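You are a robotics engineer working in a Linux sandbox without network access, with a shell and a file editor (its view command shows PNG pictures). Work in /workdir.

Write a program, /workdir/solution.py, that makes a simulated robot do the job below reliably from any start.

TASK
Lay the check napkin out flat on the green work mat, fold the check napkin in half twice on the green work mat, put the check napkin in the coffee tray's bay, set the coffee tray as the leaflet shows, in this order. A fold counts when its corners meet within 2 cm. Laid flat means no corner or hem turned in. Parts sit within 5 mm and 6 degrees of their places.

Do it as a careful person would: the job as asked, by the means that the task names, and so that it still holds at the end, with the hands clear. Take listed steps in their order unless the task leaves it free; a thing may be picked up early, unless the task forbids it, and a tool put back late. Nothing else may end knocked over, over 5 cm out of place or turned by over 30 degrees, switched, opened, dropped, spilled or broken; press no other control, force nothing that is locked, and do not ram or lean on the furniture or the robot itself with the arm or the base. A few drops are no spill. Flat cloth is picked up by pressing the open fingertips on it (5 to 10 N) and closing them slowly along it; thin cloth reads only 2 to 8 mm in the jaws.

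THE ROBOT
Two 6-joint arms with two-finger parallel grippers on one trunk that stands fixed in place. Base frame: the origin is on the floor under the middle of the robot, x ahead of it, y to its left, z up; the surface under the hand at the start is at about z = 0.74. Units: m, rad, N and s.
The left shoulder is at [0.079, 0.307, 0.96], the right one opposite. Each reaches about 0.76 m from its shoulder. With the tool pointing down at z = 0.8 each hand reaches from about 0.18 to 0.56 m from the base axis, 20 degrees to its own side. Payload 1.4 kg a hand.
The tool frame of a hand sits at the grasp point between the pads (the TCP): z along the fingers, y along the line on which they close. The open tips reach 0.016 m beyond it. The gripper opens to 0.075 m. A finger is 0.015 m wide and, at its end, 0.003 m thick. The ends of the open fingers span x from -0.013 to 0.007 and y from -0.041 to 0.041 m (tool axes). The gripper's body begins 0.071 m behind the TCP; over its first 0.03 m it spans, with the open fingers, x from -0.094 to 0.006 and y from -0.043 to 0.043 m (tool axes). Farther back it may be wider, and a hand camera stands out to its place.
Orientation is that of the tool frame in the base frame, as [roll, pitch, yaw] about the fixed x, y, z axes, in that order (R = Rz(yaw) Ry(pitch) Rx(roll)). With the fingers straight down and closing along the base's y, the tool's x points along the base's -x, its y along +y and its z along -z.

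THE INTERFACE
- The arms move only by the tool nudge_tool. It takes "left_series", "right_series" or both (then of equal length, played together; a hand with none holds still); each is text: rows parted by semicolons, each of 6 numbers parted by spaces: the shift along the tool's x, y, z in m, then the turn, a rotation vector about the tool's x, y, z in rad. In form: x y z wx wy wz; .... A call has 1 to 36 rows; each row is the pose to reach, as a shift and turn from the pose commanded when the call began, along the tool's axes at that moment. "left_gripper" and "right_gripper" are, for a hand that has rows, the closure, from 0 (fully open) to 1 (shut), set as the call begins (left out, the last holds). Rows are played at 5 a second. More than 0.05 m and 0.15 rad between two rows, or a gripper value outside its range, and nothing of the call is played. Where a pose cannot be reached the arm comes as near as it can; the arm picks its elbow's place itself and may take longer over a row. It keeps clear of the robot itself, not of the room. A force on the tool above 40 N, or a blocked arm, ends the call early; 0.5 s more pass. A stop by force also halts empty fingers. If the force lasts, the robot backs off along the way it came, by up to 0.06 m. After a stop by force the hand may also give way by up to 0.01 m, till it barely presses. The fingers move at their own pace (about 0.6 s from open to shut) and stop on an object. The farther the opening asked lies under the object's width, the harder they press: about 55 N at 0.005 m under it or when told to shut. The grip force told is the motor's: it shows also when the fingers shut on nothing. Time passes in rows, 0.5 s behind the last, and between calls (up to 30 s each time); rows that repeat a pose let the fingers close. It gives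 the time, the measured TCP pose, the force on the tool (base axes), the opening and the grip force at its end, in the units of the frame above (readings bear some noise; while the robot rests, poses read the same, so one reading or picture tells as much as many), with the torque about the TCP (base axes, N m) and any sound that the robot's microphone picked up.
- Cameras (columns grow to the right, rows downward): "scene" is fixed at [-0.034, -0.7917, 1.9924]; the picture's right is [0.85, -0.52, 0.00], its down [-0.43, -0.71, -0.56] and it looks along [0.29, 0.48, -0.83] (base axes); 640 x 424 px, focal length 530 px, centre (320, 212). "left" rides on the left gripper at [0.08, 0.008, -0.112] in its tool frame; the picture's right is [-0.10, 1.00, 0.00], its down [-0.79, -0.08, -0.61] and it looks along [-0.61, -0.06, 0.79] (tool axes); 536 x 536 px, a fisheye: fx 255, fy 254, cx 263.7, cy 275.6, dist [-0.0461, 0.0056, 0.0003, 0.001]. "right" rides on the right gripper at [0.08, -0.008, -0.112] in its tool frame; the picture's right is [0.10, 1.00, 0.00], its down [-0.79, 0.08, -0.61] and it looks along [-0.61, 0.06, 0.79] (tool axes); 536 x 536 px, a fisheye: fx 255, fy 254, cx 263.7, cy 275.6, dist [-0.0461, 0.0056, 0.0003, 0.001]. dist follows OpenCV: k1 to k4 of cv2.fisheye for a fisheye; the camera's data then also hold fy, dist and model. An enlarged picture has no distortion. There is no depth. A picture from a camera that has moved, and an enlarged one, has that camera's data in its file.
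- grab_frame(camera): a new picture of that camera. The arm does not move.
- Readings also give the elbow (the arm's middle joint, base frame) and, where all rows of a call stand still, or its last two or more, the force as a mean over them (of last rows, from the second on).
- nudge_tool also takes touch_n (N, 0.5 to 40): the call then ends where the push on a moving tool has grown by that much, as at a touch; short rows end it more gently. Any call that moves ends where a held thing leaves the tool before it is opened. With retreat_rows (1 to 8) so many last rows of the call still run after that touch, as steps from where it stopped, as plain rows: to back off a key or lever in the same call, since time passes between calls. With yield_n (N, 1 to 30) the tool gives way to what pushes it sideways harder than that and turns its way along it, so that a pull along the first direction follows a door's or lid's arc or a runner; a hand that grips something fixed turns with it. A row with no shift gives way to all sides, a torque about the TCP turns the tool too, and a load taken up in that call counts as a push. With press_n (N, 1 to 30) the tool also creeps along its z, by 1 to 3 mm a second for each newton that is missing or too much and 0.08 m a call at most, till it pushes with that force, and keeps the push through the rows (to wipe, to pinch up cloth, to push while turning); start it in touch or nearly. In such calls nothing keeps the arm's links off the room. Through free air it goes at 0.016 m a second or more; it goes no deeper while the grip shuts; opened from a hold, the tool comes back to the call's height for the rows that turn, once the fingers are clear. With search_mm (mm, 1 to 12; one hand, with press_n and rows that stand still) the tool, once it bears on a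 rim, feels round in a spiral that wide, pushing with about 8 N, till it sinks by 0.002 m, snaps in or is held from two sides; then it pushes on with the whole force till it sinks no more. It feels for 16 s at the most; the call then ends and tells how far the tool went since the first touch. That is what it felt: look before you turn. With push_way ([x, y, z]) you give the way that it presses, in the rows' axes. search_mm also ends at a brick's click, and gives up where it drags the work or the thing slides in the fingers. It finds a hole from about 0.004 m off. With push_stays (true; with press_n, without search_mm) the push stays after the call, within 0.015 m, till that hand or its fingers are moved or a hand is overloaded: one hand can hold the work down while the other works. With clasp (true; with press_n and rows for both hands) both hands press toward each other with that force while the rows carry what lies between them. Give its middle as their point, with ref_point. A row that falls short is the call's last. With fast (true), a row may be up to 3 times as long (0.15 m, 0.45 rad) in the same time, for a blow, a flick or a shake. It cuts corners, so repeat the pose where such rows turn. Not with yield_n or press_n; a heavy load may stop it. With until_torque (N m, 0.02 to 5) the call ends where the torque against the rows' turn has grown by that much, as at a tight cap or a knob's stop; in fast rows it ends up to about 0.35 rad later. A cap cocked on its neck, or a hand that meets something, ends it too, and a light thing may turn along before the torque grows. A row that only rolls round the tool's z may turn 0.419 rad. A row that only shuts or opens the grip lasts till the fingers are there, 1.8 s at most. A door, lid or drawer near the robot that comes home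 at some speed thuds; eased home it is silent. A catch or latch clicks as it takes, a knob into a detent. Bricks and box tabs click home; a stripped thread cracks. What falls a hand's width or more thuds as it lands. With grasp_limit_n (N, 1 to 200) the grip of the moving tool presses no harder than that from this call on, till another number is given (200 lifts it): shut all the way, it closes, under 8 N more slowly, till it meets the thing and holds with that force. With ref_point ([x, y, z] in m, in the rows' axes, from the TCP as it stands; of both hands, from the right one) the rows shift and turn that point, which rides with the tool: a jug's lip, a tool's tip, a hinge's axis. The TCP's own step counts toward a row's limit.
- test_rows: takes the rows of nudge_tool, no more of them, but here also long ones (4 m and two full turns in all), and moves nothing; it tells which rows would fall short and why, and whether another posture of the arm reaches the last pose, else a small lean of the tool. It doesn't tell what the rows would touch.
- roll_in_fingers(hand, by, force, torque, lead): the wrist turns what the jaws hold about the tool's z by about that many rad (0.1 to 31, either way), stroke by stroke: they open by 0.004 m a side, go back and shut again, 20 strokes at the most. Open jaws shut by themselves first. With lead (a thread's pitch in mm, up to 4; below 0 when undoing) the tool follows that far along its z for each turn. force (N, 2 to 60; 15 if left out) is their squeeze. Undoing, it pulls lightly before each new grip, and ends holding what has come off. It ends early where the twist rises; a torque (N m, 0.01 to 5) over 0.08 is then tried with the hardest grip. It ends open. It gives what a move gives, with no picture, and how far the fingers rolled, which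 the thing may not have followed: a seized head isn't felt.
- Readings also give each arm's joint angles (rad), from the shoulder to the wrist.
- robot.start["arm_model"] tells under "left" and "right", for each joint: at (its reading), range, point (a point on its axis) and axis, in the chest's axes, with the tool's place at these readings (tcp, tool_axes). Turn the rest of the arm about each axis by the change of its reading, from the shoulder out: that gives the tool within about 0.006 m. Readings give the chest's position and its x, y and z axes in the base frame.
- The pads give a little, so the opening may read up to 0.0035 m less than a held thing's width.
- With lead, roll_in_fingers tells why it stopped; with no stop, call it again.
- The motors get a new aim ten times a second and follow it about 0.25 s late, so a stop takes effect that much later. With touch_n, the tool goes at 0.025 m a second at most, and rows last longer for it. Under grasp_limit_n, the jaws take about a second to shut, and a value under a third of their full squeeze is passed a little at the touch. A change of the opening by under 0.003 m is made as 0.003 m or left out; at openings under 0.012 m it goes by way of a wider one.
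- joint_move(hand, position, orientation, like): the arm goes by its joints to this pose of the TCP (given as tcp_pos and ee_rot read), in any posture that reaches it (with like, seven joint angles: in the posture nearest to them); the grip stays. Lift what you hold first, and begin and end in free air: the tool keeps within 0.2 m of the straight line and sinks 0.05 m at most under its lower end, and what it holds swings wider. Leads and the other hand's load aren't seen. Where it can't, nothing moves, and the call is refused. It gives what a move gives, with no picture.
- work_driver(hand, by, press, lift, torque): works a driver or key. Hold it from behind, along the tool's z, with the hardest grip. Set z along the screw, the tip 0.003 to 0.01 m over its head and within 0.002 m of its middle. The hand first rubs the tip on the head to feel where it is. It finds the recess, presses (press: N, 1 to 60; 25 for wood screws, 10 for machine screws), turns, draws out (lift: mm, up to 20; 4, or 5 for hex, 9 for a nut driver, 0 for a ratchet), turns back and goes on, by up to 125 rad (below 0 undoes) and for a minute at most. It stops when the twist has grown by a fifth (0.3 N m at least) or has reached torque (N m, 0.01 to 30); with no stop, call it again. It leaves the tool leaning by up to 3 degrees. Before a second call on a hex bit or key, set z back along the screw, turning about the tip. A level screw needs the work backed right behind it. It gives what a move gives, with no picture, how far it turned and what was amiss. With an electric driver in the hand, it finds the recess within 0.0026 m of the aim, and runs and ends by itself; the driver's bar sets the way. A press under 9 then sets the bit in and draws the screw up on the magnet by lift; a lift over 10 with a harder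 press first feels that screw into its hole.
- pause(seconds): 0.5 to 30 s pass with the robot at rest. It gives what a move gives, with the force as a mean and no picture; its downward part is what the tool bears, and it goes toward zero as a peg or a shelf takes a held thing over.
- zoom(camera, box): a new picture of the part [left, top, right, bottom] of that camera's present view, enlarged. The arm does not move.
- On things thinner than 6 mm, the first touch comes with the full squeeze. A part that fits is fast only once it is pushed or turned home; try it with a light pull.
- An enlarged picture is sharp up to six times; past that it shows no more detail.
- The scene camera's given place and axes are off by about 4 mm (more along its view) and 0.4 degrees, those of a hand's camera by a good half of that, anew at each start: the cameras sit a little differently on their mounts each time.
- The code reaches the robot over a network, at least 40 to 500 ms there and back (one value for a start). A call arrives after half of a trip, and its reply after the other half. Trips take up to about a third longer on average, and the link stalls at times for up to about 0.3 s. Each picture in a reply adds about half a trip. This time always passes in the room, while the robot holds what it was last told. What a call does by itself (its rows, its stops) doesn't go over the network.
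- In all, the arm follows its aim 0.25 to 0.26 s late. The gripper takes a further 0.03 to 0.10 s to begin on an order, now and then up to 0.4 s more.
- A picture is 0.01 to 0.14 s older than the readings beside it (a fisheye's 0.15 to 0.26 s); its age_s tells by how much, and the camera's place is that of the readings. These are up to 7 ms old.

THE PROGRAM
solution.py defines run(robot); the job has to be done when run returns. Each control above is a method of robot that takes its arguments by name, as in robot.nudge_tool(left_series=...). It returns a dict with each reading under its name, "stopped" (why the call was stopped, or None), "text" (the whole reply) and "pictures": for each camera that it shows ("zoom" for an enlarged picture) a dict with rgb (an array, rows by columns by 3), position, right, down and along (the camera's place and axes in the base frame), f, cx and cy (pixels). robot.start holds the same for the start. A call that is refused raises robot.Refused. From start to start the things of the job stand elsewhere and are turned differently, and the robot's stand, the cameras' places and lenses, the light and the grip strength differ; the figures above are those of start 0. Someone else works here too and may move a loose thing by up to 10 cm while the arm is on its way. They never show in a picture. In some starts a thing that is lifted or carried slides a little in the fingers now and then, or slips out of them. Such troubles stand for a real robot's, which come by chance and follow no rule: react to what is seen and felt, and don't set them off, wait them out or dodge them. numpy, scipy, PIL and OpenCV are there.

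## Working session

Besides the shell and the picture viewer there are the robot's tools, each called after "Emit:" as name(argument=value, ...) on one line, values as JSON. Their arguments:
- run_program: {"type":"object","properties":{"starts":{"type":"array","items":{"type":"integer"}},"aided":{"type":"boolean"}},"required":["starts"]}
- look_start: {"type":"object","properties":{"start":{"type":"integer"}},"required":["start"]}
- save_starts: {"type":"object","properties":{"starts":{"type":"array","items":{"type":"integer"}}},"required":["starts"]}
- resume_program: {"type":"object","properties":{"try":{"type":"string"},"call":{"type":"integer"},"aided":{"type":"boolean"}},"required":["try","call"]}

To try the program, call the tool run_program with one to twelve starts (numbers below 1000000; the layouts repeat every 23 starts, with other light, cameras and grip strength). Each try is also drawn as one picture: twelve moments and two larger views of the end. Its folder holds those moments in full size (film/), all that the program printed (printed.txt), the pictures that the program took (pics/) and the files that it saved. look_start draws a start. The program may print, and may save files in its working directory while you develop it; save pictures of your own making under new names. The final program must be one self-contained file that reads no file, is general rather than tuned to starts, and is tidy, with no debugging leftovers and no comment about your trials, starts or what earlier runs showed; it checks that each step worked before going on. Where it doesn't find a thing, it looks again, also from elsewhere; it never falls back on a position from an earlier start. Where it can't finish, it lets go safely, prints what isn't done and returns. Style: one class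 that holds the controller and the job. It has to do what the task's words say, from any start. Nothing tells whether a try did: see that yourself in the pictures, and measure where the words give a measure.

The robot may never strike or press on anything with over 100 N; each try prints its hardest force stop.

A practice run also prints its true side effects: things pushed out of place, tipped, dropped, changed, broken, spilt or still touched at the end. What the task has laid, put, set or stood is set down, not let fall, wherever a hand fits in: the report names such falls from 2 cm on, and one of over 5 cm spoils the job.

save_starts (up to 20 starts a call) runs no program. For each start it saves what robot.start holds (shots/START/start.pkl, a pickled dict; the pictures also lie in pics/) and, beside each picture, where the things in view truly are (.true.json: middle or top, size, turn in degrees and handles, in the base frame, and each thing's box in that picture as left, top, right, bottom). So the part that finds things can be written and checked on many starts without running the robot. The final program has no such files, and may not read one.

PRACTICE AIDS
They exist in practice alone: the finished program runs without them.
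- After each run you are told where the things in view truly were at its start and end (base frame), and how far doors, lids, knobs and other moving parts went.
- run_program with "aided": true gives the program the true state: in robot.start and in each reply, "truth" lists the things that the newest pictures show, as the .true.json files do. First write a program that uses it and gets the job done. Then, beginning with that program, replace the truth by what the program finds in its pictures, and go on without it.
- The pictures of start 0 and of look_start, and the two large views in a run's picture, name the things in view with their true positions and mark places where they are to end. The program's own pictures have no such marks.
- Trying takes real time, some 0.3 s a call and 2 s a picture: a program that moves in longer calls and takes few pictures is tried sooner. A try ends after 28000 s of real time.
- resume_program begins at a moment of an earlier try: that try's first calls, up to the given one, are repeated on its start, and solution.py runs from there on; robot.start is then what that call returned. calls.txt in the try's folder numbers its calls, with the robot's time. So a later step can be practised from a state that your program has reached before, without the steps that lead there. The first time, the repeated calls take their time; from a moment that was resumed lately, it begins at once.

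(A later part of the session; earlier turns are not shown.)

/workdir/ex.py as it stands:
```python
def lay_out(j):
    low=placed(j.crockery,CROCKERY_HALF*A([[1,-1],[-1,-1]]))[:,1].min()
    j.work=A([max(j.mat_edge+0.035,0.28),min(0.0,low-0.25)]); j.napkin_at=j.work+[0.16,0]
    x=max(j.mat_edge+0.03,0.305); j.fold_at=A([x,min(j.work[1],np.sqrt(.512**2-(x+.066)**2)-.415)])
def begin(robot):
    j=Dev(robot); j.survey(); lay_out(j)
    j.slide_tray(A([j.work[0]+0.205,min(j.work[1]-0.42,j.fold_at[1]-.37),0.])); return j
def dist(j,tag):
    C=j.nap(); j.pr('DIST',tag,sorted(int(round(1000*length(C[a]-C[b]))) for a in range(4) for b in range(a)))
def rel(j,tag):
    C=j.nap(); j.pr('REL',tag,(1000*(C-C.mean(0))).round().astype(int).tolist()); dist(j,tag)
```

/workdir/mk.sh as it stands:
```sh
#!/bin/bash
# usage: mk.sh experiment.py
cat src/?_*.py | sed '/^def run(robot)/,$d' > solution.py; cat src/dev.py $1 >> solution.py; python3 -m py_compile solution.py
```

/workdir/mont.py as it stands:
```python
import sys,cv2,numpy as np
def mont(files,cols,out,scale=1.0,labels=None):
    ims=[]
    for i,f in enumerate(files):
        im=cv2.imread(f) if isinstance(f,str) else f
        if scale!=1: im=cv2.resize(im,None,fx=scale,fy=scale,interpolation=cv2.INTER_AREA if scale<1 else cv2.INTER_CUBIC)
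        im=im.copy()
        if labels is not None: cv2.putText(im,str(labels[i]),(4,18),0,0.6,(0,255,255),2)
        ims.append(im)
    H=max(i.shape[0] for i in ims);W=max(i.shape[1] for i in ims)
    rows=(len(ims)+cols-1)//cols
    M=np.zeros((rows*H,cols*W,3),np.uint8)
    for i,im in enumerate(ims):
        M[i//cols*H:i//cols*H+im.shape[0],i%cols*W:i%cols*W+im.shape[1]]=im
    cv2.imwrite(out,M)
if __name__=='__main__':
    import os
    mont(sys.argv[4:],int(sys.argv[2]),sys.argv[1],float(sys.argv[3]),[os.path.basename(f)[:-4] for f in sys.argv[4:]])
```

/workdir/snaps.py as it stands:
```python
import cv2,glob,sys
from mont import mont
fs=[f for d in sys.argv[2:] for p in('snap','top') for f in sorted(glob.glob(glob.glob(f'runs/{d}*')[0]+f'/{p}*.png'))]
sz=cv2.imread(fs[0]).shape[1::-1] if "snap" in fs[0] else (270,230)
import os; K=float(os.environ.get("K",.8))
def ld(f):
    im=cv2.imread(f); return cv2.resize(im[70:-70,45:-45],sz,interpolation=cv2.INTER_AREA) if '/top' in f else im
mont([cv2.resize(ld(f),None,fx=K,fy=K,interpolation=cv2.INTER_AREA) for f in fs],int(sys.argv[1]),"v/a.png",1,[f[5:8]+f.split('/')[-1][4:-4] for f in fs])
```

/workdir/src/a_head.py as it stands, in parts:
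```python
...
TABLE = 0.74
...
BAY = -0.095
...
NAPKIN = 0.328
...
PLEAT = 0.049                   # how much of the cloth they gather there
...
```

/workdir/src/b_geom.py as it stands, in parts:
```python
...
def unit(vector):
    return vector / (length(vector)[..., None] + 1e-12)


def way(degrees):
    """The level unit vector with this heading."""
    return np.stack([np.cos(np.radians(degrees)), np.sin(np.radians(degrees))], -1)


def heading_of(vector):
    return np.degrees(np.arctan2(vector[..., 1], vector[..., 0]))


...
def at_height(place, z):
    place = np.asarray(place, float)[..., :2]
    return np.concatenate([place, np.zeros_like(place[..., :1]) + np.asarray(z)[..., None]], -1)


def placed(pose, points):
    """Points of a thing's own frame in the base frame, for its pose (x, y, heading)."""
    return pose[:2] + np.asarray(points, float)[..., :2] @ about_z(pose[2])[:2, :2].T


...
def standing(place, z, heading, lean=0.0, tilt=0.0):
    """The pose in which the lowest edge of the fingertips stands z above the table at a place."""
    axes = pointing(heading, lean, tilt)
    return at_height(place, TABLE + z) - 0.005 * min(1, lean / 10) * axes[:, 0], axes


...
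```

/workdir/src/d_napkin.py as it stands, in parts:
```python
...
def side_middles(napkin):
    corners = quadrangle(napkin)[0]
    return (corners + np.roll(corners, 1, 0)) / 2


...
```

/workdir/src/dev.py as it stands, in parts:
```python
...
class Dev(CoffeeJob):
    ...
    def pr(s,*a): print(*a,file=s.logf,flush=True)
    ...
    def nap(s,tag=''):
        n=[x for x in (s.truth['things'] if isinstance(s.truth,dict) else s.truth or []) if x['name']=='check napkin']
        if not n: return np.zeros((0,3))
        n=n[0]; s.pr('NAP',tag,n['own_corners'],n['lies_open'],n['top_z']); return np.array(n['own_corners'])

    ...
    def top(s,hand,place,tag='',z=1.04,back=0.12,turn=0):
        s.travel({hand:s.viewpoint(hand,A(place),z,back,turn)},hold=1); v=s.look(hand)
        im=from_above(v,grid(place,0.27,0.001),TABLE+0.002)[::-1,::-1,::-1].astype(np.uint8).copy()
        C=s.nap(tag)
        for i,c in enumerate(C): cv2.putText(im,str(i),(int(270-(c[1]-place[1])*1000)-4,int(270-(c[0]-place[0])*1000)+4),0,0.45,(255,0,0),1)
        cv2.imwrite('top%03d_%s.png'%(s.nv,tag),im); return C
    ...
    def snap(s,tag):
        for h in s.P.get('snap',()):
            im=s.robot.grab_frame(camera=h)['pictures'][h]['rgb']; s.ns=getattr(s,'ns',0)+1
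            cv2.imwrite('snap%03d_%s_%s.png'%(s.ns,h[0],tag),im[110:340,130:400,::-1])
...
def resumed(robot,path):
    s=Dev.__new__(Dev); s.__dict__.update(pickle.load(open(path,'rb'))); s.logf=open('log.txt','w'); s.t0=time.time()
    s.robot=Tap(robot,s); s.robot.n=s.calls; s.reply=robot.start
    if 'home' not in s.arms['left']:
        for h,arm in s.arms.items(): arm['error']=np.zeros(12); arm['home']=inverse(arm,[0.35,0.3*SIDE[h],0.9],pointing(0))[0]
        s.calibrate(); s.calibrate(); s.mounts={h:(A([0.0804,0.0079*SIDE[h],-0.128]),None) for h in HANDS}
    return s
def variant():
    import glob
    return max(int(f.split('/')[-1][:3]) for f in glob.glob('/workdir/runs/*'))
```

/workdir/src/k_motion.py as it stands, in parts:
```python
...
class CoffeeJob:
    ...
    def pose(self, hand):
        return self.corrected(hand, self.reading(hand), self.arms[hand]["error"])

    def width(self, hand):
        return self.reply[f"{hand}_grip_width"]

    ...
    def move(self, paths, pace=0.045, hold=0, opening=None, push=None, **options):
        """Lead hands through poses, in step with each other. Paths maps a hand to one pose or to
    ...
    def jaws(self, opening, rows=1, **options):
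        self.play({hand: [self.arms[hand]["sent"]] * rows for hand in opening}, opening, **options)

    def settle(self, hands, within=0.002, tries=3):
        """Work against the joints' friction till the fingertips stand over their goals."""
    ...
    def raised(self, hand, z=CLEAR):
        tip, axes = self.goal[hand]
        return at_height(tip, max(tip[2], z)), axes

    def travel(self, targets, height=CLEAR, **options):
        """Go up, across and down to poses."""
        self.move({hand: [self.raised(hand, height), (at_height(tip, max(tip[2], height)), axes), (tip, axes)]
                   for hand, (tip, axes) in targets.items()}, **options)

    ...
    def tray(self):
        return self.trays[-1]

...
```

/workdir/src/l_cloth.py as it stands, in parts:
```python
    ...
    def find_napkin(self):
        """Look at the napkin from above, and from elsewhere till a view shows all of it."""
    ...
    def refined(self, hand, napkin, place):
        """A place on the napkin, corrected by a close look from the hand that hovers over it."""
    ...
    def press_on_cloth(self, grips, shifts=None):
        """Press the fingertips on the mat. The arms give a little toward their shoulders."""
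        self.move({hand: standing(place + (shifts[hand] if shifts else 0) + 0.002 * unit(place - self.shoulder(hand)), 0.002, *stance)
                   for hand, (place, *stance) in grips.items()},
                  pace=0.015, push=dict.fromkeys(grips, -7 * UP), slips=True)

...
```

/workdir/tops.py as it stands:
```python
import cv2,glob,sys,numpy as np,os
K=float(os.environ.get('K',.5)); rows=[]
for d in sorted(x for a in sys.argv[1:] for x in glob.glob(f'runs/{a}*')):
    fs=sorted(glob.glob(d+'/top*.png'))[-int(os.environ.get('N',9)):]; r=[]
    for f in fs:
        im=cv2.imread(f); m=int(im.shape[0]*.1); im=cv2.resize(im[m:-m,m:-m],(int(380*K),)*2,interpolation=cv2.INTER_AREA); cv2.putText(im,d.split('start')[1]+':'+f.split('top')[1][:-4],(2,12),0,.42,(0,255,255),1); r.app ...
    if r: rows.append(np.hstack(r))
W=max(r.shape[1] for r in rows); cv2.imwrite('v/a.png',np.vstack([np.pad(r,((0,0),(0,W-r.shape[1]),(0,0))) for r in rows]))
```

```bash
cd /workdir; grep -h 'REL\|DIAG\|QUAD\|TROUBLE\|SAVED' runs/067*/log.txt | sed 's/\[\[0.*\]\] short/short/' | cut -c1-150; K=0.8 python3 tops.py 067
```

```text
SAVED v16 call 89 clock 142.2
QUAD area 1.02 short [0.008 0.005 0.003 0.006] stray 0.005 sides [0.319 0.335 0.334 0.328] skew -0.004
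DIAG look 470 456 span 0.6236 [[-0.5, -2.4, -1.1], [0.8, -0.1, 0.9]]
DIAG pressed 470 456 span 0.3796 [[-1.8, 1.8, 6.3], [-0.6, 0.8, 7.0]]
DIAG pulled 0.004 470 456 span 0.3836 [[-3.5, 1.4, 9.6], [2.1, 1.8, 8.4]]
DIAG pulled 0.008 470 457 span 0.3861 [[0.9, -1.9, 7.4], [2.1, 2.5, 6.6]]
DIAG released 470 457 span 0.3840 [[2.3, -0.8, -1.1], [-0.5, -0.4, -0.4]]
SAVED v17 call 97 clock 157.4
QUAD area 1.01 short [0.006 0.005 0.004 0.005] stray 0.005 sides [0.319 0.334 0.334 0.325] skew -0.003
DIAG look 470 457 span 0.6247 [[-0.4, 0.0, -0.3], [-0.2, -0.2, -0.2]]
DIAG pressed 470 457 span 0.3814 [[-0.1, -1.4, 6.9], [-0.6, -1.0, 6.4]]
DIAG pulled 0.007 470 457 span 0.3840 [[-1.1, -1.1, 7.1], [1.5, 2.8, 7.5]]
DIAG pulled 0.014 470 464 span 0.3930 [[-2.6, -0.5, 6.2], [2.2, 2.0, 3.3]]
DIAG released 471 462 span 0.3912 [[1.6, -0.7, -0.8], [-0.3, -0.5, -1.1]]
SAVED v18 call 105 clock 171.0
QUAD area 1.02 short [0.005 0.004 0.003 0.005] stray 0.003 sides [0.323 0.334 0.335 0.328] skew 0.001
DIAG look 471 461 span 0.6243 [[-1.0, -0.7, -1.1], [-0.5, 0.0, -0.7]]
DIAG pressed 471 461 span 0.3876 [[0.7, -0.6, 5.7], [0.5, 0.7, 7.4]]
DIAG pulled 0.01 470 463 span 0.3928 [[-2.4, -0.4, 6.9], [2.2, 2.9, 9.9]]
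DIAG pulled 0.02 469 474 span 0.4055 [[-4.7, -0.8, 7.4], [1.6, 2.5, 6.2]]
DIAG released 468 470 span 0.4044 [[3.5, -1.4, 0.2], [1.0, -0.4, -0.6]]
SAVED v19 call 113 clock 184.4
QUAD area 1.05 short [0.004 0.002 0.004 0.019] stray 0.013 sides [0.328 0.325 0.335 0.353] skew -0.007
DIAG look 468 470 span 0.6246 [[0.0, -0.5, 0.0], [-0.8, -0.9, -1.2]]
DIAG pressed 468 470 span 0.3910 [[0.3, 0.8, 7.6], [0.1, 0.4, 8.2]]
DIAG pulled 0.013 468 475 span 0.3991 [[-4.9, 0.3, 7.6], [1.6, 2.2, 5.0]]
DIAG pulled 0.026 453 483 span 0.4143 [[-3.9, 0.1, 7.0], [2.4, 1.7, 4.8]]
DIAG released 451 474 span 0.4132 [[2.7, -0.7, -1.9], [-2.1, 0.1, 0.0]]
SAVED v20 call 121 clock 197.9
QUAD area 0.99 short [0.002 0.001 0.004 0.001] stray 0.004 sides [0.315 0.323 0.333 0.328] skew 0.037
DIAG look 451 473 span 0.6200 [[-0.8, -0.5, -1.4], [-1.0, 0.0, -1.3]]
SAVED v21 call 123 clock 199.7
SAVED v24 call 145 clock 232.2
REL fold1 [[10, 163, 0], [11, 164, 1], [-1, -166, -1], [-19, -160, -1]]
QUAD area 0.51 short [0.007 0.01  0.007 0.002] stray 0.009 sides [0.336 0.159 0.334 0.166] skew 0.012
SAVED v27 call 168 clock 263.8
REL fold2 [[5, -3, -4], [7, 0, -4], [0, 5, 2], [-11, -3, 5]]
QUAD area 0.27 short [0.006 0.001 0.009 0.009] stray 0.006 sides [0.168 0.173 0.168 0.164] skew -0.006
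REL bay [[5, 11, -2], [5, 3, -2], [1, 2, 2], [-10, -17, 1]]
SAVED bay call 188 clock 297.2
```

View /workdir/v/a.png

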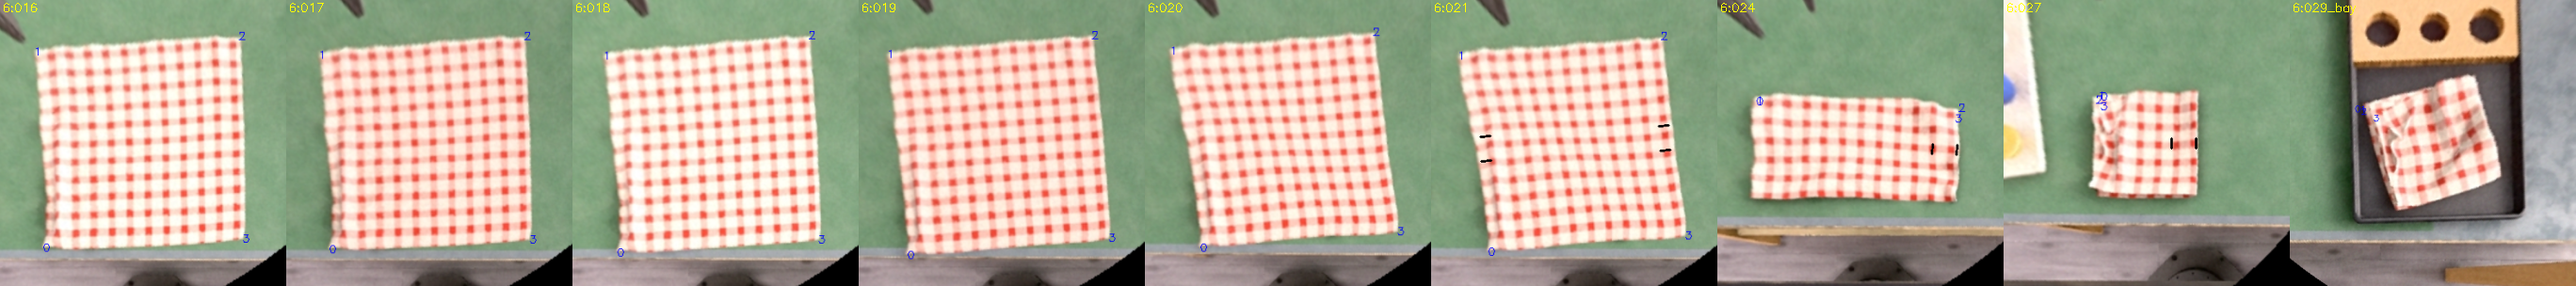

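```bash
cd /workdir
cat > e.py <<'E'
def lay4(j,tag):
    C=j.nap(); j.pr('L',tag,'y',(1000*(C[:,1]-C[1,1])).round().astype(int).tolist(),'x',(1000*(C[:,0]-C[1,0])).round().astype(int).tolist(),'z',(1000*(C[:,2]-TABLE)).round().astype(int).tolist(),'y1 %.3f'%C[1,1],'hand',j.pose('right')[0].round(3),j.width('right'))
def carry(j,n,tilt=4,pleat=PLEAT,gap=.005,steps=4,ahead=0,lift=.06,shut=0):
    h='right'; fold,hems=sorted(side_middles(n),key=lambda m:m[1])[::3]; u=unit(hems-fold); op=pleat+gap
    p=fold+(pleat-op/2)*u; st=(heading_of(u)-90,0,tilt)
    j.travel({h:standing(p,.085,*st)},opening={h:op},hold=1); p=j.refined(h,n,p); g={h:(p,*st)}
    j.move({h:standing(p,.022,*st)},pace=.03); j.settle([h],tries=2); lay4(j,'above'); j.press_on_cloth(g); lay4(j,'press'); j.snap('press')
    for w in np.linspace(op,shut,steps+1)[1:]:
        j.press_on_cloth(g,{h:((op-w)/2+ahead*(op-w)/op)*u}); j.jaws({h:w},grasp_limit_n=30,slips=True); lay4(j,'w'); j.snap('w')
    if not shut: j.jaws({h:0},grasp_limit_n=200,slips=True)
    grip=j.goal[h][0][:2]; j.move({h:j.raised(h,TABLE+.012)},pace=.01,slips=True); lay4(j,'up')
    bay,hd=placed(j.tray,[BAY,0]),j.tray[2]; end=bay-(NAPKIN/4-pleat)*way(hd+90)
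    j.move({h:[(at_height(grip,TABLE+lift),j.goal[h][1]),standing(end+.19*way(hd+90),lift,hd)]},pace=.022); lay4(j,'drag'); j.snap('drag')
    j.move({h:[standing(end+.04*way(hd+90),lift,hd),standing(end,.026,hd)]},pace=.022); lay4(j,'in'); j.snap('in')
    j.jaws({h:.06}); lay4(j,'open'); j.move({h:j.raised(h)}); j.top('right',bay,'bay'); lay4(j,'bay')
def run(robot):
    j=resumed(robot,'/workdir/runs/067_start6/state_v27.pkl'); j.P={'snap':('right',)}
    n=j.find_napkin(); lay4(j,'start')
    carry(j,n,**{68:{},69:dict(tilt=-1)}[variant()])
E
cat ex.py e.py > e10.py; ./mk.sh e10.py
```

```text
(no output)
```

Emit:
resume_program(try="067_start6", call=168, aided=true)

```text
start 6: the program ran to its end; ended at 298 s after 31 calls; force stops 0; side effects: none; picture: runs/068_start6/film.png
truly, at the start (base frame, m): check napkin middle [0.481, -0.065, 0.763], its own corners [[0.52, 0.063, 0.743], [0.489, -0.054, 0.74], [0.372, -0.16, 0.741], [0.527, -0.074, 0.751]], 20% lying open; green work mat top [0.52, -0.05, 0.74], turned 0.0 degrees; coffee tray's bay top [0.478, -0.372, 0.746], turned -104.0 degrees; coffee tray middle [0.57, -0.395, 0.75], turned -104.0 degrees; blue coffee beaker middle [0.364, 0.262, 0.771], turned -82.0 degrees; blue coffee beaker middle [0.459, 0.189, 0.771], turned -82.0 degrees; cream pourer middle [0.543, 0.2, 0.778], turned -82.0 degrees; small tumbler middle [0.532, 0.285, 0.782], turned -82.0 degrees; small tumbler middle [0.628, 0.212, 0.782], turned -82.0 degrees; yellow sugar pot middle [0.448, 0.273, 0.77], turned -82.0 degrees; sugar pot lid middle [0.375, 0.178, 0.759], turned -82.0 degrees; crockery tray middle [0.496, 0.237, 0.746], turned -82.0 degrees
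truly, at the end (base frame, m): check napkin middle [0.403, -0.534, 0.75], its own corners [[0.481, -0.45, 0.747], [0.481, -0.451, 0.748], [0.476, -0.45, 0.752], [0.462, -0.468, 0.752]], 25% lying open; green work mat top [0.52, -0.05, 0.74], turned 0.0 degrees; coffee tray's bay top [0.398, -0.549, 0.746], turned -88.0 degrees; coffee tray middle [0.493, -0.546, 0.75], turned -88.0 degrees; blue coffee beaker middle [0.364, 0.262, 0.771], turned -82.0 degrees; blue coffee beaker middle [0.459, 0.189, 0.771], turned -82.0 degrees; cream pourer middle [0.543, 0.2, 0.778], turned -82.0 degrees; small tumbler middle [0.532, 0.285, 0.782], turned -82.0 degrees; small tumbler middle [0.628, 0.212, 0.782], turned -82.0 degrees; yellow sugar pot middle [0.448, 0.273, 0.77], turned -82.0 degrees; sugar pot lid middle [0.375, 0.178, 0.759], turned -82.0 degrees; crockery tray middle [0.496, 0.237, 0.746], turned -82.0 degrees
```

Emit:
resume_program(try="067_start6", call=168, aided=true)

```text
start 6: the program ran to its end; ended at 301 s after 32 calls; force stops 0; side effects: none; picture: runs/069_start6/film.png
truly, at the start (base frame, m): check napkin middle [0.481, -0.065, 0.763], its own corners [[0.52, 0.063, 0.743], [0.489, -0.054, 0.74], [0.372, -0.16, 0.741], [0.527, -0.074, 0.751]], 20% lying open; green work mat top [0.52, -0.05, 0.74], turned 0.0 degrees; coffee tray's bay top [0.478, -0.372, 0.746], turned -104.0 degrees; coffee tray middle [0.57, -0.395, 0.75], turned -104.0 degrees; blue coffee beaker middle [0.364, 0.262, 0.771], turned -82.0 degrees; blue coffee beaker middle [0.459, 0.189, 0.771], turned -82.0 degrees; cream pourer middle [0.543, 0.2, 0.778], turned -82.0 degrees; small tumbler middle [0.532, 0.285, 0.782], turned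 -82.0 degrees; small tumbler middle [0.628, 0.212, 0.782], turned -82.0 degrees; yellow sugar pot middle [0.448, 0.273, 0.77], turned -82.0 degrees; sugar pot lid middle [0.375, 0.178, 0.759], turned -82.0 degrees; crockery tray middle [0.496, 0.237, 0.746], turned -82.0 degrees
truly, at the end (base frame, m): check napkin middle [0.404, -0.515, 0.75], its own corners [[0.483, -0.431, 0.747], [0.484, -0.432, 0.747], [0.478, -0.431, 0.753], [0.466, -0.45, 0.751]], 25% lying open; green work mat top [0.52, -0.05, 0.74], turned 0.0 degrees; coffee tray's bay top [0.398, -0.549, 0.746], turned -88.0 degrees; coffee tray middle [0.493, -0.546, 0.75], turned -88.0 degrees; blue coffee beaker middle [0.364, 0.262, 0.771], turned -82.0 degrees; blue coffee beaker middle [0.459, 0.189, 0.771], turned -82.0 degrees; cream pourer middle [0.543, 0.2, 0.778], turned -82.0 degrees; small tumbler middle [0.532, 0.285, 0.782], turned -82.0 degrees; small tumbler middle [0.628, 0.212, 0.782], turned -82.0 degrees; yellow sugar pot middle [0.448, 0.273, 0.77], turned -82.0 degrees; sugar pot lid middle [0.375, 0.178, 0.759], turned -82.0 degrees; crockery tray middle [0.496, 0.237, 0.746], turned -82.0 degrees
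```

```bash
cd /workdir; grep -h '^L \|TROUBLE' runs/06[89]*/log.txt | cut -c1-150; K=0.8 python3 snaps.py 9 068 069
```

```text
L start y [-3, 0, 5, -3] x [-2, 0, -7, -18] z [1, 1, 7, 10] y1 0.036 hand [ 0.285 -0.114  1.04 ] 0.0497
L above y [-3, 0, 5, -3] x [-2, 0, -7, -18] z [1, 1, 7, 10] y1 0.036 hand [ 0.379 -0.101  0.763] 0.0537
L press y [-3, 0, 5, -3] x [-2, 0, -7, -18] z [1, 1, 8, 10] y1 0.036 hand [ 0.383 -0.099  0.741] 0.0537
L w y [-3, 0, 5, -4] x [-2, 0, -7, -18] z [1, 1, 7, 9] y1 0.032 hand [ 0.381 -0.097  0.74 ] 0.0394
L w y [-2, 0, 6, -3] x [-1, 0, -7, -17] z [1, 1, 7, 9] y1 0.031 hand [ 0.379 -0.089  0.74 ] 0.0248
L w y [-3, 0, 5, -7] x [-1, 0, -8, -16] z [1, 1, 6, 8] y1 0.047 hand [ 0.378 -0.082  0.741] 0.0138
L w y [-3, 0, 5, -9] x [-1, 0, -8, -16] z [1, 1, 7, 8] y1 0.047 hand [ 0.377 -0.08   0.741] 0.0027
L up y [-3, 0, 4, -11] x [-1, 0, -7, -15] z [1, 1, 7, 7] y1 0.053 hand [ 0.376 -0.075  0.75 ] 0.0027
L drag y [-3, 0, 4, -14] x [-1, 0, -7, -18] z [1, 1, 7, 7] y1 -0.287 hand [ 0.397 -0.399  0.801] 0.0027
L in y [1, 0, 0, -18] x [-1, 0, -6, -20] z [7, 8, 13, 12] y1 -0.451 hand [ 0.402 -0.588  0.766] 0.0027
L open y [1, 0, 1, -17] x [0, 0, -5, -19] z [7, 8, 12, 12] y1 -0.451 hand [ 0.402 -0.589  0.766] 0.0602
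L bay y [1, 0, 1, -17] x [0, 0, -5, -19] z [7, 8, 12, 12] y1 -0.451 hand [ 0.307 -0.485  1.04 ] 0.0602
L start y [-3, 0, 5, -3] x [-2, 0, -7, -18] z [1, 1, 7, 10] y1 0.036 hand [ 0.285 -0.114  1.04 ] 0.0497
L above y [-3, 0, 5, -3] x [-2, 0, -7, -18] z [1, 1, 7, 10] y1 0.036 hand [ 0.376 -0.104  0.76 ] 0.0537
L press y [-3, 0, 5, -3] x [-2, 0, -7, -18] z [1, 1, 8, 10] y1 0.036 hand [ 0.377 -0.104  0.741] 0.0537
L w y [-3, 0, 5, -3] x [-2, 0, -7, -18] z [1, 1, 7, 9] y1 0.034 hand [ 0.376 -0.096  0.741] 0.0383
L w y [-3, 0, 5, -3] x [-2, 0, -7, -18] z [1, 1, 7, 9] y1 0.032 hand [ 0.376 -0.092  0.742] 0.0262
L w y [-2, 0, 5, -4] x [-2, 0, -6, -17] z [1, 1, 7, 8] y1 0.031 hand [ 0.374 -0.09   0.741] 0.0127
L w y [-2, 0, 4, -8] x [-2, 0, -7, -16] z [1, 1, 7, 8] y1 0.058 hand [ 0.377 -0.079  0.741] 0.0027
L up y [-2, 0, 4, -9] x [-2, 0, -7, -15] z [1, 1, 7, 8] y1 0.063 hand [ 0.378 -0.077  0.749] 0.0024
L drag y [-2, 0, 5, -14] x [-1, 0, -6, -15] z [1, 1, 7, 6] y1 -0.267 hand [ 0.397 -0.396  0.796] 0.0024
L in y [0, 0, 0, -19] x [-1, 0, -6, -17] z [7, 7, 13, 11] y1 -0.432 hand [ 0.402 -0.587  0.762] 0.0024
L open y [1, 0, 1, -18] x [-1, 0, -6, -18] z [7, 7, 13, 11] y1 -0.432 hand [ 0.403 -0.588  0.761] 0.0605
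L bay y [1, 0, 1, -18] x [-1, 0, -6, -18] z [7, 7, 13, 11] y1 -0.432 hand [ 0.304 -0.484  1.037] 0.0605
```

View /workdir/v/a.png

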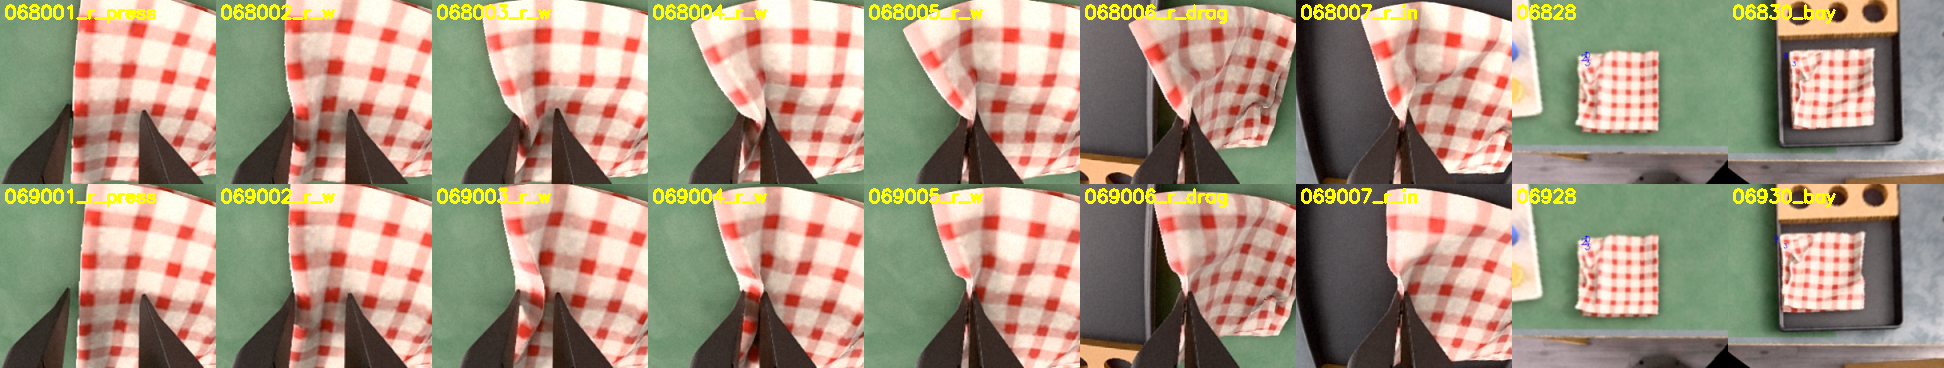

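```bash
cd /workdir; ls; ls src; wc -l src/*
```

```text
__pycache__
big.py
cal.pkl
core0.py
core1.py
cz.py
e.py
e10.py
e11.py
e2.py
e3.py
e4.py
e5.py
e6.py
e7.py
e8.py
e9.py
ex.py
ex2.py
ex3.py
ex4.py
kin.py
lib.py
log.txt
mk.sh
mont.py
pics
res.sh
runs
seq.py
shots
show.py
snaps.py
solution.py
src
src_bak1
src_bak2
start0
t1.py
t10.py
t11.py
t12.py
t13.py
t14.py
t15.py
t16.py
t17.py
t18.py
t19.py
t2.py
t20.py
t21.py
t22.py
t23.py
t24.py
t25.py
t26.py
t27.py
t3.py
t4.py
t5.py
t6.py
t7.py
t8.py
t9.py
tops.py
v
vis.py
a_head.py
b_geom.py
c_tray.py
d_napkin.py
dev.py
k_motion.py
l_cloth.py
   52 src/a_head.py
  197 src/b_geom.py
   89 src/c_tray.py
  198 src/d_napkin.py
   82 src/dev.py
  379 src/k_motion.py
  300 src/l_cloth.py
 1297 total
```

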